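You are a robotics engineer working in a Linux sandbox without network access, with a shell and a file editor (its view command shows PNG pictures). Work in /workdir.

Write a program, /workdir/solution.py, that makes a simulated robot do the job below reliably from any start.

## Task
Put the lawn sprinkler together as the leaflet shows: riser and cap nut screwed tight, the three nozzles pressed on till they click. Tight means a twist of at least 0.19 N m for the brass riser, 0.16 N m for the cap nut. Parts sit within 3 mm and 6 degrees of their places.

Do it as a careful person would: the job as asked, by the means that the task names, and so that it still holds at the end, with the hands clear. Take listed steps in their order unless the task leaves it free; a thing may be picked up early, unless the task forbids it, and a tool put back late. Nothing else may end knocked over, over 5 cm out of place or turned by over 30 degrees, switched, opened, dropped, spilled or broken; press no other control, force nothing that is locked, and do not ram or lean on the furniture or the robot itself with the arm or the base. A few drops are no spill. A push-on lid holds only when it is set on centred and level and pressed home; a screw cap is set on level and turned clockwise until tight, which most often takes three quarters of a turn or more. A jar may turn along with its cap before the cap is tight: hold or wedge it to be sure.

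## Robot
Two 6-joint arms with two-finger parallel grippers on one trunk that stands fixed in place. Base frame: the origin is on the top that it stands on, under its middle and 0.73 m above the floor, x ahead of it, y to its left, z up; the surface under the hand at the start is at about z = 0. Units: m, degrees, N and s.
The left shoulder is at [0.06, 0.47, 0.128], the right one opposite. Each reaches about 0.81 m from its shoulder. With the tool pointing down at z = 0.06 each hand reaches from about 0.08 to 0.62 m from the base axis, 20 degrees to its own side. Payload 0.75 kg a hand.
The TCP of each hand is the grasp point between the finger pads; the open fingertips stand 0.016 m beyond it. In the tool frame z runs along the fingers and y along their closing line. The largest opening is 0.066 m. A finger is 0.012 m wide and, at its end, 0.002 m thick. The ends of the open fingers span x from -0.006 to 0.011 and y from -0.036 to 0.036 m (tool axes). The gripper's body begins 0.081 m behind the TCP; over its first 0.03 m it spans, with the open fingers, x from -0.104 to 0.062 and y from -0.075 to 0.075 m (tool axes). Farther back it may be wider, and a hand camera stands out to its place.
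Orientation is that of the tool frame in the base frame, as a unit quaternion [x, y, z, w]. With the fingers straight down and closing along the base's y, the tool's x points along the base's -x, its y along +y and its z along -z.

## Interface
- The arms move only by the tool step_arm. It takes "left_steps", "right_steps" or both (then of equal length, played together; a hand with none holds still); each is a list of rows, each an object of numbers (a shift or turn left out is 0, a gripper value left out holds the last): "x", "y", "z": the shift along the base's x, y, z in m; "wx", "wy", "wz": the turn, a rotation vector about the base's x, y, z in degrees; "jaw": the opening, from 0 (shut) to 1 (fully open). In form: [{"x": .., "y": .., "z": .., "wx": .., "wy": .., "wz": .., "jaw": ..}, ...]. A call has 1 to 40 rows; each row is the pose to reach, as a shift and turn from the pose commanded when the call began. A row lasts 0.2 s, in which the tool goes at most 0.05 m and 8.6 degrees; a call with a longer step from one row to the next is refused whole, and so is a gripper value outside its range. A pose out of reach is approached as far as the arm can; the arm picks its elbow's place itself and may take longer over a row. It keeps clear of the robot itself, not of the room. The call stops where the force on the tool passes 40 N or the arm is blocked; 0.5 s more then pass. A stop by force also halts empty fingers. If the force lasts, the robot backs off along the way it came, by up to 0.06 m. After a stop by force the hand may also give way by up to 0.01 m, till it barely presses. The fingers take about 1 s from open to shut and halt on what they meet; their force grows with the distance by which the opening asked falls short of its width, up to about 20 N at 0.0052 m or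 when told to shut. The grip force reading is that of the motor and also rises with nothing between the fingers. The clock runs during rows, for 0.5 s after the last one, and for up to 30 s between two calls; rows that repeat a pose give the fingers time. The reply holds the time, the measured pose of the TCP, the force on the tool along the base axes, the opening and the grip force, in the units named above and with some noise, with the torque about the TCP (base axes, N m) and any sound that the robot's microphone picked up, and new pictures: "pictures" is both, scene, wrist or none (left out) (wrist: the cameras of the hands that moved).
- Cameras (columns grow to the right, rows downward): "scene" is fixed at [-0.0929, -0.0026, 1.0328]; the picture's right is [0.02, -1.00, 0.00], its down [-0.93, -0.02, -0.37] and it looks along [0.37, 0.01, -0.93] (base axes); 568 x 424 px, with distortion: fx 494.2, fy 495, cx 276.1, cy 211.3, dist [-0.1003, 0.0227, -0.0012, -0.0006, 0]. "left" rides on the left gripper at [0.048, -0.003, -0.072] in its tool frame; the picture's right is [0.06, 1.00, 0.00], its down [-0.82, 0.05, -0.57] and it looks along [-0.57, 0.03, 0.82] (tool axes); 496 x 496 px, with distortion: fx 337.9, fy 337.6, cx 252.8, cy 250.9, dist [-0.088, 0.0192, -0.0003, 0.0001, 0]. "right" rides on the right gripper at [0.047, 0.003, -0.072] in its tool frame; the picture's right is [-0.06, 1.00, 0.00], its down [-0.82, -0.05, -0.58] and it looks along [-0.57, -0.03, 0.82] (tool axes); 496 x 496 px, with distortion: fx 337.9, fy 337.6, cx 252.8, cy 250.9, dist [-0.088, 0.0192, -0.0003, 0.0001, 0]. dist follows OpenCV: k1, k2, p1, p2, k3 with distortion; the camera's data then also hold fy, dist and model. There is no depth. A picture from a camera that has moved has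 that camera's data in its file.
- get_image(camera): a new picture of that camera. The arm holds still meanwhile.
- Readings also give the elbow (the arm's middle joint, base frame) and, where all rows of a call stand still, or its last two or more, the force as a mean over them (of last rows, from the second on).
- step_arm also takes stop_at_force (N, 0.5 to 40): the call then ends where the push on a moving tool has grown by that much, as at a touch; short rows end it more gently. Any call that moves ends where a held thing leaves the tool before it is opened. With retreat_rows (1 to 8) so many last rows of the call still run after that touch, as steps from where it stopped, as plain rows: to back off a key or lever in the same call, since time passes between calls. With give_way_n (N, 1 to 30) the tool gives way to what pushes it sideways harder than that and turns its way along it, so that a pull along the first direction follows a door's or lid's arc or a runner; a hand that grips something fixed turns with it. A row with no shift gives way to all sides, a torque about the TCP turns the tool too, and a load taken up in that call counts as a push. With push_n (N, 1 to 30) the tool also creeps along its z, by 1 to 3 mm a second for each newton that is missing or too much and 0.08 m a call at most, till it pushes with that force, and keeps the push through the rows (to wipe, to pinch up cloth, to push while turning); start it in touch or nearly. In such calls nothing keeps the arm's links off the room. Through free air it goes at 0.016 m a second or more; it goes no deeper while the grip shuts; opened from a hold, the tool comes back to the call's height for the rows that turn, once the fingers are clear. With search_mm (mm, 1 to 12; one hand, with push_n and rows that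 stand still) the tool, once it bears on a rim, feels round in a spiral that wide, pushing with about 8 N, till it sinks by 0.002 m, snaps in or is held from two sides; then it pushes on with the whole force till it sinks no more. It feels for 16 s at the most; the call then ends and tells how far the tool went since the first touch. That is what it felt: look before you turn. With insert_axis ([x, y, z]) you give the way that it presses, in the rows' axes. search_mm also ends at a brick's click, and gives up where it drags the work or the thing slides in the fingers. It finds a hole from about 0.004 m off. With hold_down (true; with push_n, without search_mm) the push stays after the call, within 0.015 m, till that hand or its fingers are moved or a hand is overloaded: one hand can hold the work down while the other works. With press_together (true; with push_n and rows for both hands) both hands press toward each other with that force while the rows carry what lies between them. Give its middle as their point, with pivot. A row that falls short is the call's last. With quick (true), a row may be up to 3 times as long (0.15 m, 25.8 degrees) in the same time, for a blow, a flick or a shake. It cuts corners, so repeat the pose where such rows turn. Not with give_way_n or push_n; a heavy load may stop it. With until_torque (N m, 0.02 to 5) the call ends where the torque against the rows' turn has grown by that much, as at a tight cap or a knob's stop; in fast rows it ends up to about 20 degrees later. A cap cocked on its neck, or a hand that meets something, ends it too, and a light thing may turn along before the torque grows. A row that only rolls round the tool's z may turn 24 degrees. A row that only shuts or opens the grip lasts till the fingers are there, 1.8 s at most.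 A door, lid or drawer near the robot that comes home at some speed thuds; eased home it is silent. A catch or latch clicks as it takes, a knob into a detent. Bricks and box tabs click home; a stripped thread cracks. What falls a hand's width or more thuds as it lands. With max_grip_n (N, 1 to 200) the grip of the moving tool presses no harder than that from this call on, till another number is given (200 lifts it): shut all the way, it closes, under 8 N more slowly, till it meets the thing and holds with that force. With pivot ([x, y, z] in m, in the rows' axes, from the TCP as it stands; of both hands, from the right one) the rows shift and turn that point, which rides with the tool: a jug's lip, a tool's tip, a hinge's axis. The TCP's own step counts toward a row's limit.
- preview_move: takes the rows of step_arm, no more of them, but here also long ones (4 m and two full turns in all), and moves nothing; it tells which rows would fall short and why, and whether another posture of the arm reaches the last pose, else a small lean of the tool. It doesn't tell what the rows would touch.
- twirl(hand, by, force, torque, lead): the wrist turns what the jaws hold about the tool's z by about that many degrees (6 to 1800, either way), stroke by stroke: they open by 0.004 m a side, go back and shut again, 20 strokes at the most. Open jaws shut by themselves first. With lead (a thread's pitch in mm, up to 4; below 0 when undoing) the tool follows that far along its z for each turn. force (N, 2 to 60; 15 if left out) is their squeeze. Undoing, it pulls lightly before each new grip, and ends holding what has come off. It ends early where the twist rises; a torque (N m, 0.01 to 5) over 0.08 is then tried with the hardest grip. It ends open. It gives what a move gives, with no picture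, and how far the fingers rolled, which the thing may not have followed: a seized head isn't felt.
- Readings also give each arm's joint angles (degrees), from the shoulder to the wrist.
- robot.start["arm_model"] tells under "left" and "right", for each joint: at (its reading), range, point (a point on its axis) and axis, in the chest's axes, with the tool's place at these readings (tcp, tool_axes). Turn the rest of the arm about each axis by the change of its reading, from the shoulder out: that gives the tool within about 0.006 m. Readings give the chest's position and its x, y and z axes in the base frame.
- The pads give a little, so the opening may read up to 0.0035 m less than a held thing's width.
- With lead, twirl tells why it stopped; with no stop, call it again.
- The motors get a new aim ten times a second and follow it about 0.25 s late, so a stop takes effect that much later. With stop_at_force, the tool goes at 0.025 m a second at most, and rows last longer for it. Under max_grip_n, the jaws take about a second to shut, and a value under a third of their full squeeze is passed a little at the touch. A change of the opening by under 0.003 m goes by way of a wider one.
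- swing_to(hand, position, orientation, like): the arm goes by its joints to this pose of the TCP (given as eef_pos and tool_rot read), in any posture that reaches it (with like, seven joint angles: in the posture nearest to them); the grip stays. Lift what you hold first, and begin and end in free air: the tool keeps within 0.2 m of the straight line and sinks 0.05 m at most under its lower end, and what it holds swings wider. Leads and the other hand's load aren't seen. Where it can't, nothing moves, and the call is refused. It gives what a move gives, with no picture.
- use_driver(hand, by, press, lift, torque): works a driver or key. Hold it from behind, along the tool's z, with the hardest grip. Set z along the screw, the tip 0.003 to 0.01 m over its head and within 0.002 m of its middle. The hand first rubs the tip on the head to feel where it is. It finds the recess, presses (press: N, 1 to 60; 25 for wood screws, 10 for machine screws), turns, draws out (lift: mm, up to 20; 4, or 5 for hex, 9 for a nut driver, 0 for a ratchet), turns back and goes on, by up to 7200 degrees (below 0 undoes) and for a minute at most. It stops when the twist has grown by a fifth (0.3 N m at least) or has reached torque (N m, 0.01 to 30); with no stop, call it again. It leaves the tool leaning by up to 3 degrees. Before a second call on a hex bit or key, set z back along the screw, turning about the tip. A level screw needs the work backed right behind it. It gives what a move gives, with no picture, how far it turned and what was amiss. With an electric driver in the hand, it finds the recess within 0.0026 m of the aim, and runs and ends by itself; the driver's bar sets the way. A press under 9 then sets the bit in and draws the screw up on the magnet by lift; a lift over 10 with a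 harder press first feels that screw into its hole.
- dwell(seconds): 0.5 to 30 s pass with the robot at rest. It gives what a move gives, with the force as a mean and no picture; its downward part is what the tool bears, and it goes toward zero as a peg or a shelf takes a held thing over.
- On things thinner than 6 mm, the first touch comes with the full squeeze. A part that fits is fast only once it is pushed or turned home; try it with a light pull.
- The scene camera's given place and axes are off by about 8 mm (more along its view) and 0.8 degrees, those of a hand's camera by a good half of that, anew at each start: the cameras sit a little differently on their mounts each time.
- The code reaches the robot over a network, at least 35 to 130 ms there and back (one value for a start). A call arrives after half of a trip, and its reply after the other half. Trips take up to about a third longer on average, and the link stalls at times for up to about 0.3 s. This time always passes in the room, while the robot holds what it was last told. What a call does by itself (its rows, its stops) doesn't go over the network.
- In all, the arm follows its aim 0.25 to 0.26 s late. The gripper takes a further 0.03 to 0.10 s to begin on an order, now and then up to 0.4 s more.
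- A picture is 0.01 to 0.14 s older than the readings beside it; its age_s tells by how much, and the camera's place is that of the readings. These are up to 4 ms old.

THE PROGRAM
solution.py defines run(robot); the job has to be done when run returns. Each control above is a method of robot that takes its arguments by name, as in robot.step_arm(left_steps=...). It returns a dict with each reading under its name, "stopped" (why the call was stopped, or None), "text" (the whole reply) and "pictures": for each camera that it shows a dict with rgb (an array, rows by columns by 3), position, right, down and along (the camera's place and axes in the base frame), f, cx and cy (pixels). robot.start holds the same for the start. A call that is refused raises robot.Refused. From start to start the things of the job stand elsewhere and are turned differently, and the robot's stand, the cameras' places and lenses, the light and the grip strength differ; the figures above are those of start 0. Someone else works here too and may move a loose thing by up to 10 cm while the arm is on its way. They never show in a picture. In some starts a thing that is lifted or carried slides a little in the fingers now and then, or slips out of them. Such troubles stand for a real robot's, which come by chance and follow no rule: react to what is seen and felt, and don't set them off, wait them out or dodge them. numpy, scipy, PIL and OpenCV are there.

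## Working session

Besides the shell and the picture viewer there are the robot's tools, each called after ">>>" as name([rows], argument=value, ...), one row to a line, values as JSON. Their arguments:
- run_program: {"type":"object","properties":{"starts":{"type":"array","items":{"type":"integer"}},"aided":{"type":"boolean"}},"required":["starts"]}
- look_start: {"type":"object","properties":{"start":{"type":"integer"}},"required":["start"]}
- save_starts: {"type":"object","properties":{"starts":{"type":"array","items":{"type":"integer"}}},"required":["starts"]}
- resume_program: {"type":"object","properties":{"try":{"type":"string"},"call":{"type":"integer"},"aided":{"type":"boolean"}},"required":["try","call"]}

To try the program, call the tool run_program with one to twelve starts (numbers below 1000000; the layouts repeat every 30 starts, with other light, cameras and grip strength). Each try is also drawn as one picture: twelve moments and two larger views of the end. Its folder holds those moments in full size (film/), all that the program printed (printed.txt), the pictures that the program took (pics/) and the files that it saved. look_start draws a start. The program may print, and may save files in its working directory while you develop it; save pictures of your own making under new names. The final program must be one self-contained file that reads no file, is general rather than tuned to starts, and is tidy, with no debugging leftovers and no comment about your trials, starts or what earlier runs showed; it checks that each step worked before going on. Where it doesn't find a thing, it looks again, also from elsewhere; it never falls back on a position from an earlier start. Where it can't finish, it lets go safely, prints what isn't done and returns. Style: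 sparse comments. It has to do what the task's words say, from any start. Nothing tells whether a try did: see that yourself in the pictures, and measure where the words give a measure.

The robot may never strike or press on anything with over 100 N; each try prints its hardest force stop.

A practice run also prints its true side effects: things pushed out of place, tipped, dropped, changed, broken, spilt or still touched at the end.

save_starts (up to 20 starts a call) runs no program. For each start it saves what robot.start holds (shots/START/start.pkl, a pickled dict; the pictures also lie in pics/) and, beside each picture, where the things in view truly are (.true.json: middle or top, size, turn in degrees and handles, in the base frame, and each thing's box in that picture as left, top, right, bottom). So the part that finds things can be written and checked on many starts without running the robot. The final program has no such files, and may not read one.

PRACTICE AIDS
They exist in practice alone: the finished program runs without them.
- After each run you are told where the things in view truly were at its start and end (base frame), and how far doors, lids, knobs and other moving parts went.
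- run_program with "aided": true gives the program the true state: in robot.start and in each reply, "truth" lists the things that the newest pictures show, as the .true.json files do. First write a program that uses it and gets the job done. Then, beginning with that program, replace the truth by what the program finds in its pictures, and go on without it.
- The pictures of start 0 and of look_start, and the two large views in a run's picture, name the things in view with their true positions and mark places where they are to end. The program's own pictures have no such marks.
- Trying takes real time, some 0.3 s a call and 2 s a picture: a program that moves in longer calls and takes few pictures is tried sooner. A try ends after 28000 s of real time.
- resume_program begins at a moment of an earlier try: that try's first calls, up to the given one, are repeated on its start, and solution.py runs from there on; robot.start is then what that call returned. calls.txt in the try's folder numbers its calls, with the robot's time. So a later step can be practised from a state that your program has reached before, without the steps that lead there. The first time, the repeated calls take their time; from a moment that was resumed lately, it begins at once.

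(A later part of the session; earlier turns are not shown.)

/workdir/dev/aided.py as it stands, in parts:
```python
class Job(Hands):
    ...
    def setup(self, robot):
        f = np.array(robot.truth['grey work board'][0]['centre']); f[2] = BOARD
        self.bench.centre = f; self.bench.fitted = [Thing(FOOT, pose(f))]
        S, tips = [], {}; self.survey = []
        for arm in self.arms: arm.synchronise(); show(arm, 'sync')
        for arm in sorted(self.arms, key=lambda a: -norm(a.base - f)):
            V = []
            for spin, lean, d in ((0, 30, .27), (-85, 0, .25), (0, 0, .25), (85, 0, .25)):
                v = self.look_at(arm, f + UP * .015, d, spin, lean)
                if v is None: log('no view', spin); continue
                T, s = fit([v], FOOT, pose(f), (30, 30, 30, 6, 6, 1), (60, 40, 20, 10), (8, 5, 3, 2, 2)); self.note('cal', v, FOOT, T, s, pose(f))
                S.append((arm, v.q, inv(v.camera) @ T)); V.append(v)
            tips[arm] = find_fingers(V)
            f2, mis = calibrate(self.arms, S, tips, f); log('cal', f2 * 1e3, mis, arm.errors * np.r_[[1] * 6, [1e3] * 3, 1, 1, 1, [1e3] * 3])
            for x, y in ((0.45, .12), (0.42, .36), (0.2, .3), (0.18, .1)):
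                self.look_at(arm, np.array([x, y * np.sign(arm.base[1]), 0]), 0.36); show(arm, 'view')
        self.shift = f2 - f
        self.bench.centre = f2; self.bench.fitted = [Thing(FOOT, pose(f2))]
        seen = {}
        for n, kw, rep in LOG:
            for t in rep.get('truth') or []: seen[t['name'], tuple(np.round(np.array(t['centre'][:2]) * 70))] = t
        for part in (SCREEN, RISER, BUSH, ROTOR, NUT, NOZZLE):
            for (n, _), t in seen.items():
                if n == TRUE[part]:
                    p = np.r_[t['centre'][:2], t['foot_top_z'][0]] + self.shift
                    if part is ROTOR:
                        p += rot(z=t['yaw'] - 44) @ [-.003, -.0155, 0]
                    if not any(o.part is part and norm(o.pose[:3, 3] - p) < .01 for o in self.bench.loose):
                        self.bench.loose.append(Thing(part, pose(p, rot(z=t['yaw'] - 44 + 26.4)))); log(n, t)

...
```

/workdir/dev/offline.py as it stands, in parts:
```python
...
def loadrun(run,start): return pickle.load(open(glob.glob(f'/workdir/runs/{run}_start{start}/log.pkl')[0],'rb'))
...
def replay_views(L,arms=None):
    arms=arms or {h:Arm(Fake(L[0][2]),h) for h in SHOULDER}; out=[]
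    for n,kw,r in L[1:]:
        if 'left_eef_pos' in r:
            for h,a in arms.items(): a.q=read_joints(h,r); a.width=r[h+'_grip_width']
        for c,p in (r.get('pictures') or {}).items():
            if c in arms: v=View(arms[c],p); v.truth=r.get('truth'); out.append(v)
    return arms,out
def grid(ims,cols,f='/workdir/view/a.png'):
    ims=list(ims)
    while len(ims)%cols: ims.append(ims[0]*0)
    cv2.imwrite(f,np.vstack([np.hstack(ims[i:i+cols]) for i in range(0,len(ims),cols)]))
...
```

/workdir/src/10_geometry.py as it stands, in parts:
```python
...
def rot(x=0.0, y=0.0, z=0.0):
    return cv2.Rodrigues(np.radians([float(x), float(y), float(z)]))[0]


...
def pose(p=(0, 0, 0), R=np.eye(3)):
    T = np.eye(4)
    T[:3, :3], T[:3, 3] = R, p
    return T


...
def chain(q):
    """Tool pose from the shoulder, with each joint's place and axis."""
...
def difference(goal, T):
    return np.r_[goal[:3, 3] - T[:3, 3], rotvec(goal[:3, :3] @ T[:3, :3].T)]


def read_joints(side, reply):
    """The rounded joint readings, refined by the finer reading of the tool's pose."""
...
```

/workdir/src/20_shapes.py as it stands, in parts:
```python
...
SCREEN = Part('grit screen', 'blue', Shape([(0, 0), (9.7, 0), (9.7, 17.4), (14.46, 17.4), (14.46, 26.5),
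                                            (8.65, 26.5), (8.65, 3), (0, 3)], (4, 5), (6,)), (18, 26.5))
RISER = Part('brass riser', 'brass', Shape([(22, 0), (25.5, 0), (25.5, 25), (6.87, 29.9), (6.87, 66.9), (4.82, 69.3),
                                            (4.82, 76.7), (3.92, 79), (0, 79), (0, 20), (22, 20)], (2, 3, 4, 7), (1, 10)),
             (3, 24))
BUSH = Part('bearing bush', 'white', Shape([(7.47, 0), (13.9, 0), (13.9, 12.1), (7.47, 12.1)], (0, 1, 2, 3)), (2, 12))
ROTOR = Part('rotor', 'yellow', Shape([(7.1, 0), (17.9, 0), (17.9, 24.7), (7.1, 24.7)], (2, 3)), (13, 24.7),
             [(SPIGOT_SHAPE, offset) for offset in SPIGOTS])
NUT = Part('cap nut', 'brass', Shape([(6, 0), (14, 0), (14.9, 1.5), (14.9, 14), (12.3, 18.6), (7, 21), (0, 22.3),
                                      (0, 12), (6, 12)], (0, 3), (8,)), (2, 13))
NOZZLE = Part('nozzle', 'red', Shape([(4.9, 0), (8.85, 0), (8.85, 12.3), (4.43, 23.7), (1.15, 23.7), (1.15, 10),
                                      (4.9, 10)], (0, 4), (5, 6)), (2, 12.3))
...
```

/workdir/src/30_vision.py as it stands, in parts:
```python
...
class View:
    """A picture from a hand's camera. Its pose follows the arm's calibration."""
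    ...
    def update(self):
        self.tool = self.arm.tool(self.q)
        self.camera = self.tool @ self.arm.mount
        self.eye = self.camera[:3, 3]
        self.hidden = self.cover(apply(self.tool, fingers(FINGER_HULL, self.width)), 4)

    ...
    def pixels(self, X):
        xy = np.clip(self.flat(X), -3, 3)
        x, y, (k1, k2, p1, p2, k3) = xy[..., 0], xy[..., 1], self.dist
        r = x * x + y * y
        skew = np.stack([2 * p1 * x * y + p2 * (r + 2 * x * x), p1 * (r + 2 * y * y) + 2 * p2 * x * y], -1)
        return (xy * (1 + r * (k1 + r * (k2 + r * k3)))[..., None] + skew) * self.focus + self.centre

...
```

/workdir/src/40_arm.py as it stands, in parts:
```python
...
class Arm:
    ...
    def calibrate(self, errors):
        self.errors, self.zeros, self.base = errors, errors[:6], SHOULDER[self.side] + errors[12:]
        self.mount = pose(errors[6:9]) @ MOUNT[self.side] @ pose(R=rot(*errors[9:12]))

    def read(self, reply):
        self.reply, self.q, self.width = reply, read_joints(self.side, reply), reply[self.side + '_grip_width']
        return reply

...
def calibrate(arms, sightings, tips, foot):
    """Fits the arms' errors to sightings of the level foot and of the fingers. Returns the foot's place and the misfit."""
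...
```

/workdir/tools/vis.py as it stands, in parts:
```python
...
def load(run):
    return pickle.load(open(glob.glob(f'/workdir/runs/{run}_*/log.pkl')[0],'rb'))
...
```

>>> run_program(starts=[300,301,302,303,304,305,308,310,311,313,314,323], aided=true)

```text
start 300: the program ran to its end; ended at 156 s after 66 calls; force stops 0; side effects: none; picture: runs/021_start300/film.png
truly, at the start (base frame, m): grit screen middle [0.236, -0.08, 0.026], turned 121.0 degrees; bearing bush middle [0.352, -0.125, 0.018], turned 152.0 degrees; three-arm rotor middle [0.32, 0.347, 0.024], turned 44.0 degrees; brass riser middle [0.203, -0.244, 0.046], turned -98.0 degrees; cap nut middle [0.457, -0.284, 0.023], turned 177.0 degrees; arm nozzle middle [0.365, -0.244, 0.024], turned 70.0 degrees; arm nozzle middle [0.409, -0.347, 0.012], turned -146.0 degrees; arm nozzle middle [0.249, -0.147, 0.024], turned -169.0 degrees; sprinkler foot middle [0.384, 0.03, 0.034], turned -90.0 degrees; grey work board middle [0.365, 0.03, 0.006], turned -90.0 degrees; washing basket middle [0.325, -0.53, 0.043], turned -90.0 degrees; blue t-shirt middle [0.333, -0.552, 0.048], its own corners (two of the hem, then the upper outer ends) [[0.427, -0.544, 0.008], [0.323, -0.571, 0.006], [0.414, -0.423, 0.016], [0.403, -0.612, 0.005]], the middle of its top edge [0.223, -0.52, 0.009], 12% lying open; leaflet middle [0.621, 0.044, 0.133], turned -91.0 degrees; grease tin middle [0.67, -0.39, 0.031], turned -90.0 degrees
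truly, at the end (base frame, m): grit screen middle [0.236, -0.08, 0.026], turned 121.0 degrees; bearing bush middle [0.352, -0.125, 0.018], turned 152.0 degrees; three-arm rotor middle [0.32, 0.347, 0.024], turned 44.0 degrees; brass riser middle [0.203, -0.244, 0.046], turned -98.0 degrees; cap nut middle [0.457, -0.284, 0.023], turned 177.0 degrees; arm nozzle middle [0.365, -0.244, 0.024], turned 70.0 degrees; arm nozzle middle [0.409, -0.347, 0.012], turned -146.0 degrees; arm nozzle middle [0.249, -0.147, 0.024], turned -169.0 degrees; blue t-shirt middle [0.333, -0.552, 0.048], its own corners (two of the hem, then the upper outer ends) [[0.427, -0.544, 0.008], [0.323, -0.571, 0.006], [0.414, -0.423, 0.016], [0.403, -0.612, 0.005]], the middle of its top edge [0.223, -0.52, 0.009], 12% lying open; washing basket middle [0.325, -0.53, 0.043], turned -90.0 degrees; sprinkler foot middle [0.384, 0.03, 0.034], turned -90.0 degrees; grey work board middle [0.365, 0.03, 0.006], turned -90.0 degrees; leaflet middle [0.621, 0.044, 0.133], turned -91.0 degrees
calls 67 real 93 cpu 2

start 301: the program ran to its end; ended at 161 s after 70 calls; force stops 0; side effects: none; picture: runs/021_start301/film.png
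truly, at the start (base frame, m): grit screen middle [0.283, 0.175, 0.026], turned 50.0 degrees; bearing bush middle [0.236, 0.097, 0.018], turned 54.0 degrees; three-arm rotor middle [0.349, 0.32, 0.024], turned -34.0 degrees; cap nut middle [0.353, -0.276, 0.023], turned -68.0 degrees; arm nozzle middle [0.266, -0.235, 0.024], turned 160.0 degrees; arm nozzle middle [0.541, -0.223, 0.009], turned 87.0 degrees; arm nozzle middle [0.321, -0.17, 0.024], turned -30.0 degrees; sprinkler foot middle [0.384, 0.03, 0.034], turned -90.0 degrees; grey work board middle [0.365, 0.03, 0.006], turned -90.0 degrees; leaflet middle [0.615, 0.03, 0.133], turned -90.0 degrees; washing basket middle [0.325, -0.53, 0.043], turned -90.0 degrees
truly, at the end (base frame, m): grit screen middle [0.283, 0.175, 0.026], turned 50.0 degrees; bearing bush middle [0.236, 0.097, 0.018], turned 54.0 degrees; three-arm rotor middle [0.349, 0.32, 0.024], turned -34.0 degrees; brass riser middle [0.18, -0.142, 0.04], turned 33.0 degrees; cap nut middle [0.353, -0.276, 0.023], turned -68.0 degrees; arm nozzle middle [0.266, -0.235, 0.024], turned 160.0 degrees; arm nozzle middle [0.321, -0.17, 0.024], turned -30.0 degrees; blue t-shirt middle [0.333, -0.553, 0.048], its own corners (two of the hem, then the upper outer ends) [[0.427, -0.544, 0.008], [0.323, -0.572, 0.006], [0.414, -0.424, 0.016], [0.402, -0.612, 0.005]], the middle of its top edge [0.223, -0.52, 0.009], 12% lying open; washing basket middle [0.325, -0.53, 0.043], turned -90.0 degrees; sprinkler foot middle [0.384, 0.03, 0.034], turned -90.0 degrees; grey work board middle [0.365, 0.03, 0.006], turned -90.0 degrees; leaflet middle [0.615, 0.03, 0.133], turned -90.0 degrees
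calls 71 real 99 cpu 2

start 302: the program ran to its end; ended at 137 s after 61 calls; force stops 0; side effects: none; picture: runs/021_start302/film.png
truly, at the start (base frame, m): grit screen middle [0.209, -0.268, 0.014], turned -145.0 degrees; bearing bush middle [0.293, -0.178, 0.018], turned -179.0 degrees; three-arm rotor middle [0.281, 0.19, 0.024], turned 136.0 degrees; brass riser middle [0.202, -0.046, 0.046], turned -16.0 degrees; cap nut middle [0.233, -0.39, 0.011], turned -7.0 degrees; arm nozzle middle [0.359, -0.396, 0.012], turned 69.0 degrees; arm nozzle middle [0.435, -0.177, 0.024], turned -43.0 degrees; arm nozzle middle [0.492, -0.26, 0.024], turned -55.0 degrees; sprinkler foot middle [0.384, -0.02, 0.034], turned -90.0 degrees; grey work board middle [0.365, -0.02, 0.006], turned -90.0 degrees; blue t-shirt middle [0.333, -0.603, 0.048], its own corners (two of the hem, then the upper outer ends) [[0.427, -0.594, 0.008], [0.323, -0.622, 0.006], [0.414, -0.474, 0.016], [0.402, -0.662, 0.005]], the middle of its top edge [0.223, -0.57, 0.009], 12% lying open; washing basket middle [0.325, -0.58, 0.043], turned -90.0 degrees; leaflet middle [0.633, -0.019, 0.133], turned -90.0 degrees; hand cleaner tin middle [0.66, -0.56, 0.05], turned -90.0 degrees; grease tin middle [0.67, -0.44, 0.031], turned -90.0 degrees; grinding paste tin middle [0.63, -0.67, 0.024], turned -90.0 degrees
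truly, at the end (base frame, m): grit screen middle [0.209, -0.268, 0.014], turned -145.0 degrees; bearing bush middle [0.293, -0.178, 0.018], turned -179.0 degrees; three-arm rotor middle [0.281, 0.19, 0.024], turned 136.0 degrees; brass riser middle [0.202, -0.046, 0.046], turned -16.0 degrees; cap nut middle [0.233, -0.39, 0.011], turned -7.0 degrees; arm nozzle middle [0.359, -0.396, 0.012], turned 69.0 degrees; arm nozzle middle [0.435, -0.177, 0.024], turned -43.0 degrees; arm nozzle middle [0.492, -0.26, 0.024], turned -55.0 degrees; sprinkler foot middle [0.384, -0.02, 0.034], turned -90.0 degrees; grey work board middle [0.365, -0.02, 0.006], turned -90.0 degrees; blue t-shirt middle [0.333, -0.603, 0.048], its own corners (two of the hem, then the upper outer ends) [[0.427, -0.594, 0.008], [0.323, -0.622, 0.006], [0.414, -0.474, 0.016], [0.402, -0.662, 0.005]], the middle of its top edge [0.223, -0.57, 0.009], 12% lying open; washing basket middle [0.325, -0.58, 0.043], turned -90.0 degrees; leaflet middle [0.633, -0.019, 0.133], turned -90.0 degrees
calls 62 real 84 cpu 2

start 303: the program ran to its end; ended at 136 s after 60 calls; force stops 0; side effects: none; picture: runs/021_start303/film.png
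truly, at the start (base frame, m): grit screen middle [0.342, -0.335, 0.014], turned -83.0 degrees; bearing bush middle [0.387, -0.309, 0.018], turned -176.0 degrees; three-arm rotor middle [0.357, 0.341, 0.024], turned -99.0 degrees; brass riser middle [0.493, -0.419, 0.018], turned -8.0 degrees; cap nut middle [0.396, -0.22, 0.023], turned -97.0 degrees; arm nozzle middle [0.227, 0.044, 0.024], turned -129.0 degrees; arm nozzle middle [0.301, -0.106, 0.024], turned 51.0 degrees; arm nozzle middle [0.323, -0.185, 0.024], turned -80.0 degrees; sprinkler foot middle [0.384, 0.03, 0.034], turned -90.0 degrees; grey work board middle [0.365, 0.03, 0.006], turned -90.0 degrees; washing basket middle [0.325, -0.53, 0.043], turned -90.0 degrees; blue t-shirt middle [0.333, -0.552, 0.048], its own corners (two of the hem, then the upper outer ends) [[0.427, -0.544, 0.008], [0.323, -0.571, 0.006], [0.414, -0.423, 0.016], [0.403, -0.612, 0.005]], the middle of its top edge [0.223, -0.52, 0.009], 12% lying open; leaflet middle [0.625, 0.063, 0.133], turned -89.0 degrees; grease tin middle [0.67, -0.39, 0.031], turned -90.0 degrees; hand cleaner tin middle [0.66, -0.51, 0.05], turned -90.0 degrees; grinding paste tin middle [0.63, -0.62, 0.024], turned -90.0 degrees
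truly, at the end (base frame, m): grit screen middle [0.342, -0.335, 0.014], turned -83.0 degrees; bearing bush middle [0.387, -0.309, 0.018], turned -176.0 degrees; three-arm rotor middle [0.357, 0.341, 0.024], turned -99.0 degrees; brass riser middle [0.493, -0.419, 0.018], turned -8.0 degrees; arm nozzle middle [0.227, 0.044, 0.024], turned -129.0 degrees; arm nozzle middle [0.301, -0.106, 0.024], turned 51.0 degrees; arm nozzle middle [0.323, -0.185, 0.024], turned -80.0 degrees; blue t-shirt middle [0.333, -0.552, 0.048], its own corners (two of the hem, then the upper outer ends) [[0.427, -0.544, 0.008], [0.323, -0.571, 0.006], [0.414, -0.423, 0.016], [0.403, -0.612, 0.005]], the middle of its top edge [0.223, -0.52, 0.009], 12% lying open; washing basket middle [0.325, -0.53, 0.043], turned -90.0 degrees; sprinkler foot middle [0.384, 0.03, 0.034], turned -90.0 degrees; grey work board middle [0.365, 0.03, 0.006], turned -90.0 degrees; leaflet middle [0.625, 0.063, 0.133], turned -89.0 degrees
calls 61 real 83 cpu 2

start 304: the program ran to its end; ended at 30 s after 16 calls; force stops 0; side effects: none; picture: runs/021_start304/film.png
truly, at the start (base frame, m): grit screen middle [0.275, -0.241, 0.014], turned 142.0 degrees; bearing bush middle [0.452, -0.229, 0.013], turned 148.0 degrees; three-arm rotor middle [0.4, 0.436, 0.024], turned -52.0 degrees; brass riser middle [0.381, -0.03, 0.052], turned -56.0 degrees; cap nut middle [0.23, 0.05, 0.023], turned 3.0 degrees; arm nozzle middle [0.258, -0.131, 0.024], turned -8.0 degrees; arm nozzle middle [0.305, -0.102, 0.024], turned 21.0 degrees; arm nozzle middle [0.213, -0.211, 0.012], turned -156.0 degrees; sprinkler foot middle [0.384, 0.13, 0.034], turned -90.0 degrees; grey work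 board middle [0.365, 0.13, 0.006], turned -90.0 degrees; leaflet middle [0.625, 0.113, 0.133], turned -88.0 degrees
truly, at the end (base frame, m): grit screen middle [0.275, -0.241, 0.014], turned 142.0 degrees; bearing bush middle [0.452, -0.229, 0.013], turned 148.0 degrees; three-arm rotor middle [0.4, 0.436, 0.024], turned -52.0 degrees; brass riser middle [0.381, -0.03, 0.052], turned -56.0 degrees; cap nut middle [0.23, 0.05, 0.023], turned 3.0 degrees; arm nozzle middle [0.258, -0.131, 0.024], turned -8.0 degrees; arm nozzle middle [0.305, -0.102, 0.024], turned 21.0 degrees; arm nozzle middle [0.213, -0.211, 0.012], turned -156.0 degrees; blue t-shirt middle [0.333, -0.453, 0.048], its own corners (two of the hem, then the upper outer ends) [[0.427, -0.444, 0.008], [0.323, -0.472, 0.006], [0.414, -0.324, 0.016], [0.402, -0.512, 0.005]], the middle of its top edge [0.223, -0.42, 0.009], 12% lying open; washing basket middle [0.325, -0.43, 0.043], turned -90.0 degrees; sprinkler foot middle [0.384, 0.13, 0.034], turned -90.0 degrees; grey work board middle [0.365, 0.13, 0.006], turned -90.0 degrees
~~^^^^^^^
  File "solution.py", line 884, in setup
    self.look_at(arm, np.array([x, y * np.sign(arm.base[1]), 0]), 0.36); show(arm, 'view')
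    ~~~~~~~~~~~~^^^^^^^^^^^^^^^^^^^^^^^^^^^^^^^^^^^^^^^^^^^^^^^^^^^^^^^
  File "solution.py", line 782, in look_at
    self.travel(arm, T, JAW)
    ~~~~~~~~~~~^^^^^^^^^^^^^
  File "solution.py", line 753, in travel
    self.follow(arm, q, width)
    ~~~~~~~~~~~^^^^^^^^^^^^^^^
  File "solution.py", line 761, in follow
    raise Failure('the arm met something: ' + arm.reply['stopped'])
<run_path>.Failure: the arm met something: stopped in row 7 (right hand): the arm was blocked (upper arm on something outside); the commanded pose is now the measured one

calls 17 real 19 cpu 1

start 305: the program ran to its end; ended at 157 s after 68 calls; force stops 0; side effects: none; picture: runs/021_start305/film.png
truly, at the start (base frame, m): grit screen middle [0.24, 0.109, 0.026], turned 60.0 degrees; bearing bush middle [0.377, -0.294, 0.018], turned -26.0 degrees; three-arm rotor middle [0.383, 0.321, 0.024], turned -5.0 degrees; brass riser middle [0.186, -0.167, 0.04], turned -50.0 degrees; cap nut middle [0.411, -0.143, 0.023], turned 23.0 degrees; arm nozzle middle [0.339, -0.243, 0.024], turned -33.0 degrees; arm nozzle middle [0.484, -0.191, 0.024], turned 36.0 degrees; sprinkler foot middle [0.384, 0.03, 0.034], turned -90.0 degrees; grey work board middle [0.365, 0.03, 0.006], turned -90.0 degrees; leaflet middle [0.615, 0.03, 0.133], turned -90.0 degrees
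truly, at the end (base frame, m): grit screen middle [0.24, 0.109, 0.026], turned 60.0 degrees; bearing bush middle [0.377, -0.294, 0.018], turned -26.0 degrees; three-arm rotor middle [0.383, 0.321, 0.024], turned -5.0 degrees; brass riser middle [0.186, -0.167, 0.04], turned -50.0 degrees; cap nut middle [0.411, -0.143, 0.023], turned 23.0 degrees; arm nozzle middle [0.339, -0.243, 0.024], turned -33.0 degrees; arm nozzle middle [0.175, -0.333, 0.009], turned -75.0 degrees; arm nozzle middle [0.484, -0.191, 0.024], turned 36.0 degrees; blue t-shirt middle [0.333, -0.552, 0.048], its own corners (two of the hem, then the upper outer ends) [[0.427, -0.544, 0.008], [0.323, -0.571, 0.006], [0.414, -0.423, 0.016], [0.403, -0.612, 0.005]], the middle of its top edge [0.223, -0.52, 0.009], 12% lying open; washing basket middle [0.325, -0.53, 0.043], turned -90.0 degrees; sprinkler foot middle [0.384, 0.03, 0.034], turned -90.0 degrees; grey work board middle [0.365, 0.03, 0.006], turned -90.0 degrees; leaflet middle [0.615, 0.03, 0.133], turned -90.0 degrees
calls 69 real 96 cpu 2

start 308: the program ran to its end; ended at 32 s after 16 calls; force stops 0; side effects: none; picture: runs/021_start308/film.png
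truly, at the start (base frame, m): grit screen middle [0.386, -0.154, 0.026], turned 61.0 degrees; bearing bush middle [0.444, -0.161, 0.018], turned 102.0 degrees; three-arm rotor middle [0.281, 0.377, 0.024], turned -162.0 degrees; brass riser middle [0.196, -0.126, 0.045], turned 112.0 degrees; cap nut middle [0.315, -0.242, 0.011], turned -53.0 degrees; arm nozzle middle [0.444, -0.234, 0.012], turned -117.0 degrees; arm nozzle middle [0.261, -0.241, 0.012], turned -129.0 degrees; arm nozzle middle [0.208, -0.034, 0.012], turned -163.0 degrees; sprinkler foot middle [0.384, 0.13, 0.034], turned -90.0 degrees; grey work board middle [0.365, 0.13, 0.006], turned -90.0 degrees; leaflet middle [0.629, 0.09, 0.133], turned -91.0 degrees; washing basket middle [0.325, -0.43, 0.043], turned -90.0 degrees; blue t-shirt middle [0.333, -0.453, 0.048], its own corners (two of the hem, then the upper outer ends) [[0.427, -0.444, 0.008], [0.323, -0.472, 0.006], [0.414, -0.324, 0.016], [0.402, -0.512, 0.005]], the middle of its top edge [0.223, -0.42, 0.009], 12% lying open; grease tin middle [0.67, -0.29, 0.031], turned -90.0 degrees
truly, at the end (base frame, m): grit screen middle [0.386, -0.154, 0.026], turned 61.0 degrees; bearing bush middle [0.444, -0.161, 0.018], turned 102.0 degrees; three-arm rotor middle [0.281, 0.377, 0.024], turned -162.0 degrees; brass riser middle [0.196, -0.126, 0.045], turned 112.0 degrees; cap nut middle [0.315, -0.242, 0.011], turned -53.0 degrees; arm nozzle middle [0.444, -0.234, 0.012], turned -117.0 degrees; arm nozzle middle [0.261, -0.241, 0.012], turned -129.0 degrees; arm nozzle middle [0.208, -0.034, 0.012], turned -163.0 degrees; blue t-shirt middle [0.333, -0.453, 0.048], its own corners (two of the hem, then the upper outer ends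) [[0.427, -0.444, 0.008], [0.323, -0.472, 0.006], [0.414, -0.324, 0.016], [0.402, -0.512, 0.005]], the middle of its top edge [0.223, -0.42, 0.009], 12% lying open; washing basket middle [0.325, -0.43, 0.043], turned -90.0 degrees; sprinkler foot middle [0.384, 0.13, 0.034], turned -90.0 degrees; grey work board middle [0.365, 0.13, 0.006], turned -90.0 degrees
~~^^^^^^^
  File "solution.py", line 884, in setup
    self.look_at(arm, np.array([x, y * np.sign(arm.base[1]), 0]), 0.36); show(arm, 'view')
    ~~~~~~~~~~~~^^^^^^^^^^^^^^^^^^^^^^^^^^^^^^^^^^^^^^^^^^^^^^^^^^^^^^^
  File "solution.py", line 782, in look_at
    self.travel(arm, T, JAW)
    ~~~~~~~~~~~^^^^^^^^^^^^^
  File "solution.py", line 753, in travel
    self.follow(arm, q, width)
    ~~~~~~~~~~~^^^^^^^^^^^^^^^
  File "solution.py", line 761, in follow
    raise Failure('the arm met something: ' + arm.reply['stopped'])
<run_path>.Failure: the arm met something: stopped in row 7 (right hand): the arm was blocked (upper arm on something outside); the commanded pose is now the measured one

calls 17 real 26 cpu 1

start 310: the program ran to its end; ended at 30 s after 16 calls; force stops 0; side effects: none; picture: runs/021_start310/film.png
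truly, at the start (base frame, m): grit screen middle [0.487, -0.115, 0.026], turned -105.0 degrees; bearing bush middle [0.48, 0.006, 0.018], turned -169.0 degrees; three-arm rotor middle [0.306, 0.377, 0.024], turned -34.0 degrees; brass riser middle [0.276, -0.239, 0.047], turned -99.0 degrees; cap nut middle [0.426, -0.249, 0.011], turned 5.0 degrees; arm nozzle middle [0.379, -0.204, 0.024], turned -90.0 degrees; arm nozzle middle [0.433, 0.025, 0.024], turned -96.0 degrees; arm nozzle middle [0.205, 0.076, 0.012], turned 48.0 degrees; sprinkler foot middle [0.384, 0.13, 0.034], turned -90.0 degrees; grey work board middle [0.365, 0.13, 0.006], turned -90.0 degrees; leaflet middle [0.626, 0.131, 0.133], turned -89.0 degrees; washing basket middle [0.325, -0.431, 0.043], turned -90.0 degrees; blue t-shirt middle [0.333, -0.453, 0.048], its own corners (two of the hem, then the upper outer ends) [[0.427, -0.445, 0.008], [0.323, -0.472, 0.006], [0.413, -0.324, 0.016], [0.403, -0.513, 0.005]], the middle of its top edge [0.223, -0.421, 0.009], 12% lying open; grease tin middle [0.67, -0.29, 0.031], turned -90.0 degrees
truly, at the end (base frame, m): grit screen middle [0.487, -0.115, 0.026], turned -105.0 degrees; bearing bush middle [0.48, 0.006, 0.018], turned -169.0 degrees; three-arm rotor middle [0.306, 0.377, 0.024], turned -34.0 degrees; brass riser middle [0.276, -0.239, 0.047], turned -99.0 degrees; cap nut middle [0.426, -0.249, 0.011], turned 5.0 degrees; arm nozzle middle [0.379, -0.204, 0.024], turned -90.0 degrees; arm nozzle middle [0.433, 0.025, 0.024], turned -96.0 degrees; arm nozzle middle [0.205, 0.076, 0.012], turned 48.0 degrees; blue t-shirt middle [0.333, -0.453, 0.048], its own corners (two of the hem, then the upper outer ends) [[0.427, -0.445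, 0.008], [0.323, -0.472, 0.006], [0.413, -0.324, 0.016], [0.403, -0.513, 0.005]], the middle of its top edge [0.223, -0.421, 0.009], 12% lying open; washing basket middle [0.325, -0.431, 0.043], turned -90.0 degrees; sprinkler foot middle [0.384, 0.13, 0.034], turned -90.0 degrees; grey work board middle [0.365, 0.13, 0.006], turned -90.0 degrees
~~^^^^^^^
  File "solution.py", line 884, in setup
    self.look_at(arm, np.array([x, y * np.sign(arm.base[1]), 0]), 0.36); show(arm, 'view')
    ~~~~~~~~~~~~^^^^^^^^^^^^^^^^^^^^^^^^^^^^^^^^^^^^^^^^^^^^^^^^^^^^^^^
  File "solution.py", line 782, in look_at
    self.travel(arm, T, JAW)
    ~~~~~~~~~~~^^^^^^^^^^^^^
  File "solution.py", line 753, in travel
    self.follow(arm, q, width)
    ~~~~~~~~~~~^^^^^^^^^^^^^^^
  File "solution.py", line 761, in follow
    raise Failure('the arm met something: ' + arm.reply['stopped'])
<run_path>.Failure: the arm met something: stopped in row 7 (right hand): the arm was blocked (upper arm on something outside); the commanded pose is now the measured one

calls 17 real 23 cpu 1

start 311: the program ran to its end; ended at 123 s after 57 calls; force stops 0; side effects: none; picture: runs/021_start311/film.png
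truly, at the start (base frame, m): grit screen middle [0.185, -0.226, 0.014], turned 128.0 degrees; bearing bush middle [0.312, -0.255, 0.018], turned -152.0 degrees; three-arm rotor middle [0.352, 0.287, 0.024], turned -36.0 degrees; brass riser middle [0.374, -0.331, 0.052], turned 85.0 degrees; cap nut middle [0.278, -0.385, 0.011], turned -21.0 degrees; arm nozzle middle [0.231, -0.101, 0.024], turned 23.0 degrees; arm nozzle middle [0.56, -0.356, 0.009], turned -131.0 degrees; arm nozzle middle [0.415, -0.398, 0.012], turned -23.0 degrees; sprinkler foot middle [0.384, -0.02, 0.034], turned -90.0 degrees; grey work board middle [0.365, -0.02, 0.006], turned -90.0 degrees; leaflet middle [0.626, -0.034, 0.133], turned -91.0 degrees; blue t-shirt middle [0.333, -0.603, 0.048], its own corners (two of the hem, then the upper outer ends) [[0.427, -0.594, 0.008], [0.323, -0.622, 0.006], [0.414, -0.474, 0.016], [0.402, -0.662, 0.005]], the middle of its top edge [0.223, -0.57, 0.009], 12% lying open; washing basket middle [0.325, -0.58, 0.043], turned -90.0 degrees
truly, at the end (base frame, m): grit screen middle [0.185, -0.226, 0.014], turned 128.0 degrees; bearing bush middle [0.312, -0.255, 0.018], turned -152.0 degrees; three-arm rotor middle [0.352, 0.287, 0.024], turned -36.0 degrees; brass riser middle [0.374, -0.331, 0.052], turned 85.0 degrees; cap nut middle [0.278, -0.385, 0.011], turned -21.0 degrees; arm nozzle middle [0.231, -0.101, 0.024], turned 23.0 degrees; arm nozzle middle [0.56, -0.356, 0.009], turned -131.0 degrees; arm nozzle middle [0.415, -0.398, 0.012], turned -23.0 degrees; blue t-shirt middle [0.333, -0.603, 0.048], its own corners (two of the hem, then the upper outer ends) [[0.427, -0.594, 0.008], [0.323, -0.622, 0.006], [0.414, -0.474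, 0.016], [0.402, -0.662, 0.005]], the middle of its top edge [0.223, -0.57, 0.009], 12% lying open; washing basket middle [0.325, -0.58, 0.043], turned -90.0 degrees; sprinkler foot middle [0.384, -0.02, 0.034], turned -90.0 degrees; grey work board middle [0.365, -0.02, 0.006], turned -90.0 degrees; leaflet middle [0.626, -0.034, 0.133], turned -91.0 degrees
calls 58 real 75 cpu 2

start 313: the program ran to its end; ended at 163 s after 67 calls; force stops 0; side effects: none; picture: runs/021_start313/film.png
truly, at the start (base frame, m): grit screen middle [0.208, -0.219, 0.014], turned -148.0 degrees; bearing bush middle [0.385, -0.322, 0.018], turned -90.0 degrees; three-arm rotor middle [0.306, 0.18, 0.024], turned -34.0 degrees; brass riser middle [0.126, -0.048, 0.018], turned -167.0 degrees; cap nut middle [0.471, -0.3, 0.023], turned 7.0 degrees; arm nozzle middle [0.412, -0.245, 0.024], turned 103.0 degrees; arm nozzle middle [0.469, -0.223, 0.024], turned -61.0 degrees; arm nozzle middle [0.471, -0.38, 0.012], turned 115.0 degrees; sprinkler foot middle [0.384, -0.02, 0.034], turned -90.0 degrees; grey work board middle [0.365, -0.02, 0.006], turned -90.0 degrees; leaflet middle [0.623, 0.05, 0.133], turned -91.0 degrees
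truly, at the end (base frame, m): grit screen middle [0.208, -0.219, 0.014], turned -148.0 degrees; three-arm rotor middle [0.306, 0.18, 0.024], turned -34.0 degrees; brass riser middle [0.126, -0.048, 0.018], turned -167.0 degrees; arm nozzle middle [0.471, -0.38, 0.012], turned 115.0 degrees; sprinkler foot middle [0.384, -0.02, 0.034], turned -90.0 degrees; grey work board middle [0.365, -0.02, 0.006], turned -90.0 degrees; blue t-shirt middle [0.333, -0.602, 0.048], its own corners (two of the hem, then the upper outer ends) [[0.427, -0.594, 0.008], [0.323, -0.621, 0.006], [0.414, -0.473, 0.016], [0.403, -0.662, 0.005]], the middle of its top edge [0.223, -0.57, 0.009], 12% lying open; washing basket middle [0.325, -0.58, 0.043], turned -90.0 degrees; leaflet middle [0.623, 0.05, 0.133], turned -91.0 degrees
calls 68 real 105 cpu 2

start 314: the program ran to its end; ended at 32 s after 16 calls; force stops 0; side effects: none; picture: runs/021_start314/film.png
truly, at the start (base frame, m): grit screen middle [0.383, -0.243, 0.014], turned 64.0 degrees; bearing bush middle [0.192, -0.239, 0.006], turned -74.0 degrees; three-arm rotor middle [0.371, 0.422, 0.024], turned -78.0 degrees; brass riser middle [0.294, -0.198, 0.052], turned -113.0 degrees; cap nut middle [0.436, -0.127, 0.023], turned 52.0 degrees; arm nozzle middle [0.182, -0.096, 0.012], turned 128.0 degrees; arm nozzle middle [0.386, -0.009, 0.024], turned 165.0 degrees; arm nozzle middle [0.21, 0.054, 0.012], turned 53.0 degrees; sprinkler foot middle [0.384, 0.13, 0.034], turned -90.0 degrees; grey work board middle [0.365, 0.13, 0.006], turned -90.0 degrees; leaflet middle [0.615, 0.13, 0.133], turned -90.0 degrees; washing basket middle [0.325, -0.43, 0.043], turned -90.0 degrees; blue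 t-shirt middle [0.333, -0.453, 0.048], its own corners (two of the hem, then the upper outer ends) [[0.427, -0.444, 0.008], [0.323, -0.472, 0.006], [0.414, -0.324, 0.016], [0.402, -0.512, 0.005]], the middle of its top edge [0.223, -0.42, 0.009], 12% lying open; grease tin middle [0.67, -0.29, 0.031], turned -90.0 degrees
truly, at the end (base frame, m): grit screen middle [0.383, -0.243, 0.014], turned 64.0 degrees; bearing bush middle [0.192, -0.239, 0.006], turned -74.0 degrees; three-arm rotor middle [0.371, 0.422, 0.024], turned -78.0 degrees; brass riser middle [0.294, -0.198, 0.052], turned -113.0 degrees; cap nut middle [0.436, -0.127, 0.023], turned 52.0 degrees; arm nozzle middle [0.182, -0.096, 0.012], turned 128.0 degrees; arm nozzle middle [0.386, -0.009, 0.024], turned 165.0 degrees; arm nozzle middle [0.21, 0.054, 0.012], turned 53.0 degrees; blue t-shirt middle [0.333, -0.453, 0.048], its own corners (two of the hem, then the upper outer ends) [[0.427, -0.444, 0.008], [0.323, -0.472, 0.006], [0.414, -0.324, 0.016], [0.402, -0.512, 0.005]], the middle of its top edge [0.223, -0.42, 0.009], 12% lying open; washing basket middle [0.325, -0.43, 0.043], turned -90.0 degrees; sprinkler foot middle [0.384, 0.13, 0.034], turned -90.0 degrees; grey work board middle [0.365, 0.13, 0.006], turned -90.0 degrees
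~~^^^^^^^
  File "solution.py", line 884, in setup
    self.look_at(arm, np.array([x, y * np.sign(arm.base[1]), 0]), 0.36); show(arm, 'view')
    ~~~~~~~~~~~~^^^^^^^^^^^^^^^^^^^^^^^^^^^^^^^^^^^^^^^^^^^^^^^^^^^^^^^
  File "solution.py", line 782, in look_at
    self.travel(arm, T, JAW)
    ~~~~~~~~~~~^^^^^^^^^^^^^
  File "solution.py", line 753, in travel
    self.follow(arm, q, width)
    ~~~~~~~~~~~^^^^^^^^^^^^^^^
  File "solution.py", line 761, in follow
    raise Failure('the arm met something: ' + arm.reply['stopped'])
<run_path>.Failure: the arm met something: stopped in row 7 (right hand): the arm was blocked (upper arm on something outside); the commanded pose is now the measured one

calls 17 real 25 cpu 1

start 323: the program ran to its end; ended at 155 s after 66 calls; force stops 0; side effects: none; picture: runs/021_start323/film.png
truly, at the start (base frame, m): grit screen middle [0.245, -0.057, 0.026], turned 142.0 degrees; bearing bush middle [0.112, -0.101, 0.006], turned 139.0 degrees; three-arm rotor middle [0.275, 0.244, 0.024], turned 162.0 degrees; brass riser middle [0.323, -0.159, 0.052], turned -66.0 degrees; cap nut middle [0.486, -0.387, 0.015], turned 162.0 degrees; arm nozzle middle [0.261, -0.2, 0.024], turned -142.0 degrees; arm nozzle middle [0.306, -0.305, 0.024], turned -171.0 degrees; arm nozzle middle [0.187, -0.1, 0.009], turned 104.0 degrees; sprinkler foot middle [0.384, 0.03, 0.034], turned -90.0 degrees; grey work board middle [0.365, 0.03, 0.006], turned -90.0 degrees; leaflet middle [0.627, 0.062, 0.133], turned -89.0 degrees; washing basket middle [0.325, -0.53, 0.043], turned -90.0 degrees; blue t-shirt middle [0.333, -0.552, 0.048], its own corners (two of the hem, then the upper outer ends) [[0.427, -0.544, 0.008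], [0.323, -0.571, 0.006], [0.414, -0.423, 0.016], [0.403, -0.612, 0.005]], the middle of its top edge [0.223, -0.52, 0.009], 12% lying open
truly, at the end (base frame, m): grit screen middle [0.245, -0.057, 0.026], turned 142.0 degrees; bearing bush middle [0.112, -0.101, 0.006], turned 139.0 degrees; three-arm rotor middle [0.275, 0.244, 0.024], turned 162.0 degrees; brass riser middle [0.272, -0.158, 0.052], turned -71.0 degrees; arm nozzle middle [0.261, -0.2, 0.024], turned -142.0 degrees; arm nozzle middle [0.306, -0.305, 0.024], turned -171.0 degrees; arm nozzle middle [0.187, -0.1, 0.009], turned 104.0 degrees; blue t-shirt middle [0.333, -0.552, 0.048], its own corners (two of the hem, then the upper outer ends) [[0.427, -0.544, 0.008], [0.323, -0.571, 0.006], [0.414, -0.423, 0.016], [0.403, -0.612, 0.005]], the middle of its top edge [0.223, -0.52, 0.009], 12% lying open; washing basket middle [0.325, -0.53, 0.043], turned -90.0 degrees; sprinkler foot middle [0.384, 0.03, 0.034], turned -90.0 degrees; grey work board middle [0.365, 0.03, 0.006], turned -90.0 degrees; leaflet middle [0.627, 0.062, 0.133], turned -89.0 degrees
calls 67 real 95 cpu 2
```

```bash
cd /workdir; cat > /tmp/k.py <<'E'
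exec(open('/workdir/dev/offline.py').read())
L=loadrun('020',7); cmd=None
for i,(n,kw,r) in enumerate(L[:75]):
    if n=='swing_to' and kw['hand']=='right': cmd=chain(read_joints('right',L[i-1][2]))[0]
    if n=='step_arm' and kw.get('right_steps') and cmd is not None:
        e=kw['right_steps'][-1]
        cmd=pose(cmd[:3,3]+[e[k] for k in 'xyz'],rot(e['wx'],e['wy'],e['wz'])@cmd[:3,:3]); q=read_joints('right',r)
        if r['stopped']: cmd=chain(q)[0]
        d=difference(cmd,chain(q)[0]); u=rot(z=-q[0])
        if i in (2,5,7,9,10,11,12,15,43,46,47,48,50,53,54,56,67,68,69,70,71,72): print(i,(u@d[:3]*1e3).round(1),(u@d[3:]).round(2),'q',q.round(1),'z',r['right_eef_pos'][2],r['right_ft_force'][2])
E
python3 /tmp/k.py; ls runs | tail -12 | tr '\n' ' '; grep -h "cal \[" runs/021_*/out.txt | cut -c1-60 | head -4
```

```text
2 [0.3 0.  3.5] [ 0.02 -0.54 -0.  ] q [  52.    30.3   56.9    1.3   94.1 -134.8] z 0.1723 3.6
5 [ 0.5 -0.1 16.4] [-0.08 -2.37 -0.1 ] q [  52.    29.7   65.     1.4   85.9 -134.9] z 0.1349 2.0
7 [ 0.7  0.3 18. ] [-0.05 -2.12 -0.08] q [  51.9   29.5   66.2    1.4   84.5 -134.9] z 0.1305 -0.8
9 [ 0.7  0.2 18. ] [-0.04 -2.13 -0.14] q [  52.    29.5   66.2    1.4   84.5 -135. ] z 0.1305 0.3
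10 [0. 0. 0.] [0. 0. 0.] q [52.  29.3 66.6  1.3 84.2 36.6] z 0.13 0.3
11 [ 0. -0. -0.] [ 0.01  0.   -0.05] q [52.  29.3 66.6  1.3 84.2 36.6] z 0.13 0.5
12 [ 1.3 -0.1 18.2] [-0.01 -2.05 -0.59] q [52.  29.3 66.5  1.3 84.3 36.4] z 0.1303 -16.2
15 [ 1.5 -0.2 17.7] [-0.02 -2.06 -0.98] q [52.  29.3 66.5  1.4 84.4 36. ] z 0.1308 -14.6
43 [ 2.1 -0.7 16.3] [ 0.46 -2.31 -1.99] q [52.3 29.3 66.1  0.9 84.9 45.8] z 0.1322 -9.4
46 [ 0.5 -0.1 11. ] [ 0.41 -1.58 -0.61] q [52.2 29.  65.7  0.9 85.  48.6] z 0.1375 -1.8
47 [ 0.7  1.1 -2.2] [-0.49 -2.16  0.22] q [  51.7   29.2   62.8    1.8   88.2 -135. ] z 0.1507 -4.9
48 [ 1.2  2.  -2.1] [-0.11 -2.31 -0.22] q [  51.7   29.2   62.8    1.4   88.4 -135.4] z 0.1506 -0.3
50 [ 0.8  1.  -3. ] [ 1.11 -1.41 -0.41] q [ 52.3  28.6  63.7   0.2  87.2 135. ] z 0.1515 -4.3
53 [ 0.7  1.2 -3. ] [-0.32 -2.34  0.03] q [  51.7   29.4   62.4    1.6   88.6 -135.1] z 0.1515 0.6
54 [ 0.6  1.4 -2.8] [-0.12 -2.34 -0.16] q [  51.8   29.4   62.4    1.4   88.6 -135.3] z 0.1513 0.0
56 [ 0.6  1.1 -2.2] [ 1.2  -1.42 -0.52] q [ 52.4  28.6  63.8   0.1  87.1 134.9] z 0.1507 -4.1
67 [ 0.8 -1.3 -1.8] [-0.28 -2.21 -0.24] q [  51.8   29.7   59.3    1.5   92.  -135.3] z 0.1644 -5.6
68 [ 0.6 -1.2 -1.8] [-0.27 -2.21 -0.23] q [  51.8   29.8   59.2    1.5   92.  -135.3] z 0.1645 0.2
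69 [-1.3 -1.  -2. ] [-0.18 -2.14 -0.33] q [  51.8   34.1   40.6    1.5  107.6 -135.3] z 0.2227 -8.4
70 [-1.2 -1.  -1.9] [-0.21 -2.16 -0.33] q [  51.8   34.1   40.6    1.5  107.6 -135.3] z 0.2227 -9.3
71 [-0.5 -1.5  2.1] [-0.42 -0.66 -0.52] q [27.7  9.4 96.   1.5 72.8  4.3] z 0.1354 0.7
72 [ 0.8 -1.1 -9.4] [-0.25  0.81 -0.54] q [ 25.3  10.5 107.3   1.3  60.1  18.3] z 0.0725 3.4
021_start300 021_start301 021_start302 021_start303 021_start304 021_start305 021_start308 021_start310 021_start311 021_start313 021_start314 021_start323 [11] cal [378.15  19.89  12.  ] 1.6027 [-0.01  0.    0.59 -4
[28] cal [358.5   32.29  12.  ] 1.5548 [-0.35 -0.09  0.4   1
[11] cal [371.39  34.87  12.  ] 1.9735 [ 0.01 -0.22  0.13  1
[28] cal [371.59  34.72  12.  ] 1.9723 [ 0.19  0.22 -0.32  1
```

```bash
cd /workdir; cat > /tmp/k.py <<'E'
exec(open('/workdir/dev/offline.py').read())
for st in (304,308,310,314,300):
    L=loadrun('021',st)
    for i in ((14,16) if st!=300 else (14,16,18)):
        r=L[i][2]; print(st,i,read_joints('right',r).round(0),r['right_elbow'],r['right_eef_pos'],r['right_ft_force'])
E
python3 /tmp/k.py; ls runs/021_start304/film
```

```text
304 14 [ 17. -11.  94.   2.  98.   1.] [0.0609, -0.47, 0.4341] [0.3386, -0.3764, 0.2715] [9.6, 3.1, 4.9]
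304 16 [ 34. -26. 107.   2. 103.   0.] [-0.003, -0.5121, 0.4239] [0.2253, -0.3514, 0.2681] [1.4, 1.3, 0.6]
308 14 [ 17. -10.  93.   2.  97.  -4.] [0.0669, -0.468, 0.4341] [0.3503, -0.3753, 0.2688] [8.8, 4.0, 5.0]
308 16 [ 36. -26. 107.   2. 100.  -4.] [-0.0051, -0.5169, 0.423] [0.2299, -0.3407, 0.2749] [-2.4, -0.9, -4.6]
310 14 [ 16. -10.  93.   1.  96.  -4.] [0.0688, -0.467, 0.434] [0.3552, -0.3792, 0.267] [8.9, 1.9, 5.6]
310 16 [ 35. -27. 108.   1. 100.  -4.] [-0.007, -0.5169, 0.423] [0.2325, -0.3481, 0.2701] [-2.1, -2.9, -5.2]
314 14 [ 17. -11.  94.  -1.  97.   2.] [0.0631, -0.469, 0.434] [0.3464, -0.3862, 0.2689] [7.6, 3.0, 5.5]
314 16 [ 34. -26. 107.  -1. 102.   1.] [-0.0061, -0.5151, 0.423] [0.2338, -0.3554, 0.2729] [-2.2, -1.3, -3.6]
300 14 [ 17. -12.  94.   4.  98.   5.] [0.0581, -0.4702, 0.434] [0.3394, -0.3714, 0.2756] [8.9, 3.3, 5.0]
300 16 [ 50. -40. 115.   4. 105.   4.] [-0.0358, -0.583, 0.396] [0.1401, -0.354, 0.2746] [3.1, 3.6, 4.3]
300 18 [72. -8. 91.  4. 98.  6.] [0.0651, -0.454, 0.4331] [0.1432, -0.1714, 0.2687] [-3.3, -7.7, -5.3]
00_0s.png
01_0s.png
02_7s.png
03_7s.png
04_15s.png
05_15s.png
06_24s.png
07_24s.png
08_30s.png
09_30s.png
10_30s.png
11_30s.png
```

View /workdir/runs/021_start304/film.png

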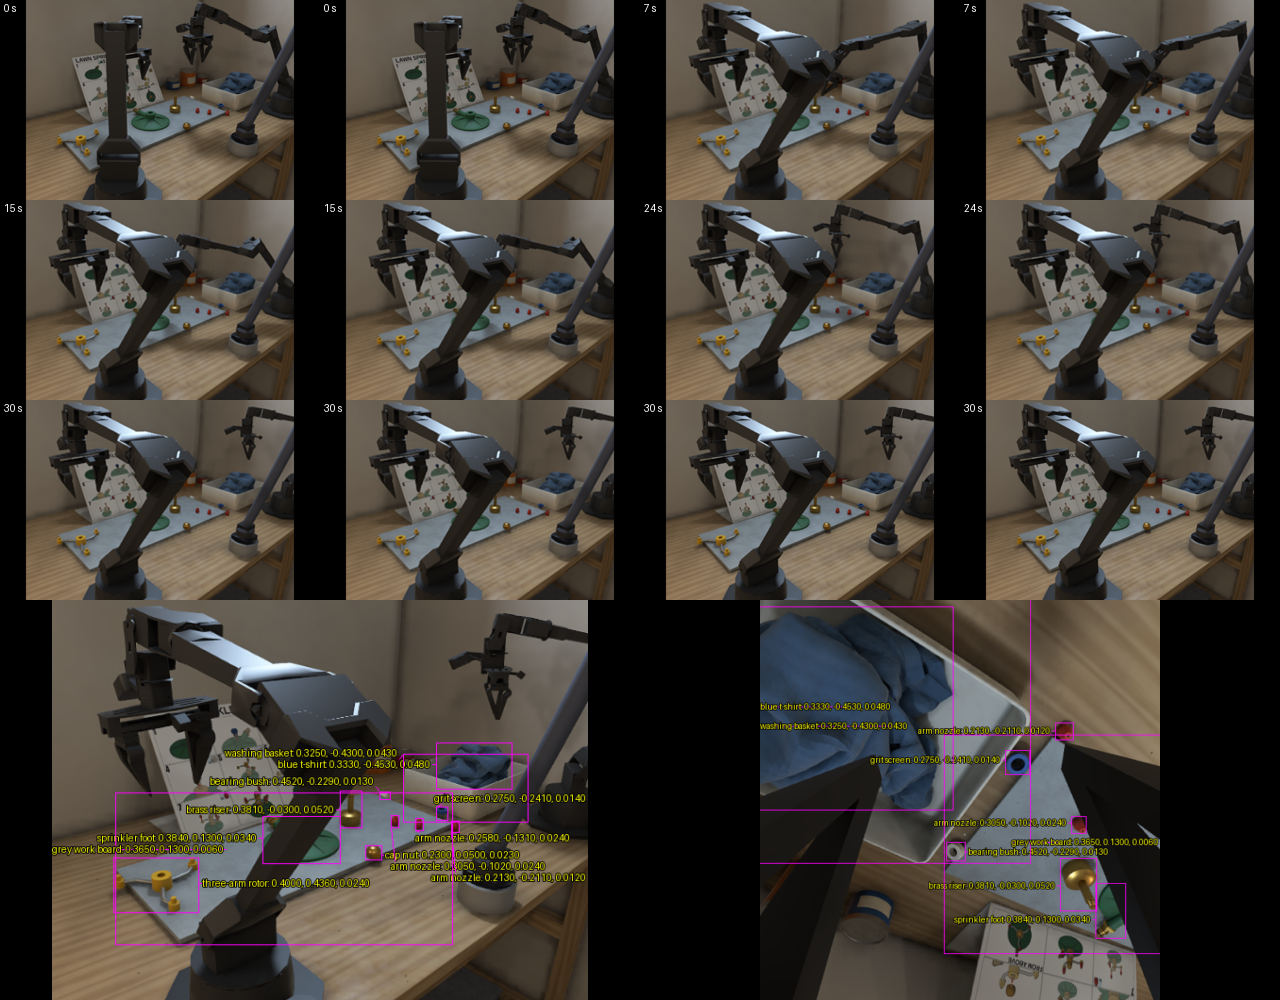

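```bash
cd /workdir; cat > dev/data.py <<'E'
exec(open('/workdir/dev/offline.py').read())
NAMES={'grit screen':SCREEN,'brass riser':RISER,'bearing bush':BUSH,'three-arm rotor':ROTOR,'cap nut':NUT,'arm nozzle':NOZZLE}
def dataset(run,st):
    """survey views, close-up pairs, truth, shift"""
    L=loadrun(run,st); S=pickle.load(open(f'/workdir/runs/{run}_start{st}/state_setup.pkl','rb')); View.grids.clear(); arms,V=replay_views(L)
    for a,e in zip(arms.values(),S['arms']): a.calibrate(e[0])
    for v in V: v.update()
    board=[t for t in L[0][2]['truth'] if t['name']=='grey work board'][0]['centre']; shift=(S['centre']-board)*[1,1,0]
    lines=[l for l in open(f'/workdir/runs/{run}_start{st}/out.txt') if ' close ' in l and 'True' in l]
    close=V[len(V)-len(lines):]; pairs={}
    for l,v in zip(lines,close):
        name=l.split('close ')[1].split(' [')[0]; p=l.split('[')[2].split(']')[0]; pairs.setdefault((name,p),[]).append(v)
    out=[]
    for (name,p),vs in pairs.items():
        part={q.name:q for q in NAMES.values()}[name]; p=np.array(p.split(),float)
        ts=[t for t in vs[-1].truth if NAMES.get(t['name']) is part]
        if ts: out.append((part,vs,min(ts,key=lambda t:norm(np.array(t['centre'][:2])-p[:2]))))
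    return dict(V=V[:len(V)-len(lines)],close=out,shift=shift,centre=S['centre'],L=L,arms=arms)
GOOD=(300,301,302,303,305,311,313,323)
E
cat > /tmp/m.py <<'E'
exec(open('/workdir/dev/data.py').read())
ims=[]
for st in GOOD:
    D=dataset('021',st); row=[]
    for part,vs,t in sorted(D['close'],key=lambda c:c[0].name):
        if part is ROTOR: continue
        v=vs[0]; uv=v.pixels(np.array(t['centre'])+D['shift']); s=220 if part is RISER else 130
        im=cv2.resize(cv2.getRectSubPix(v.rgb[:,:,::-1].copy(),(s,s),tuple(uv)),(165,165),interpolation=cv2.INTER_AREA); cv2.putText(im,f"{st} {t['tilt']}",(3,13),0,.42,(0,255,255),1); row.append(im)
    row.append(cv2.resize(D['V'][5].rgb[:,:,::-1],(165,165),interpolation=cv2.INTER_AREA))
    ims+=row[:8]+[row[0]*0]*(8-len(row))
grid(ims,8)
print([ (t['name'],t['size'],t['foot_top_z']) for t in D['L'][0][2]['truth'] if t['name'] in('washing basket','blue t-shirt','leaflet','grey work board','sprinkler foot')])
E
python3 /tmp/m.py
```

```text
Traceback (most recent call last):
  File "/tmp/m.py", line 12, in <module>
    print([ (t['name'],t['size'],t['foot_top_z']) for t in D['L'][0][2]['truth'] if t['name'] in('washing basket','blue t-shirt','leaflet','grey work board','sprinkler foot')])
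                       ~^^^^^^^^
KeyError: 'size'
```

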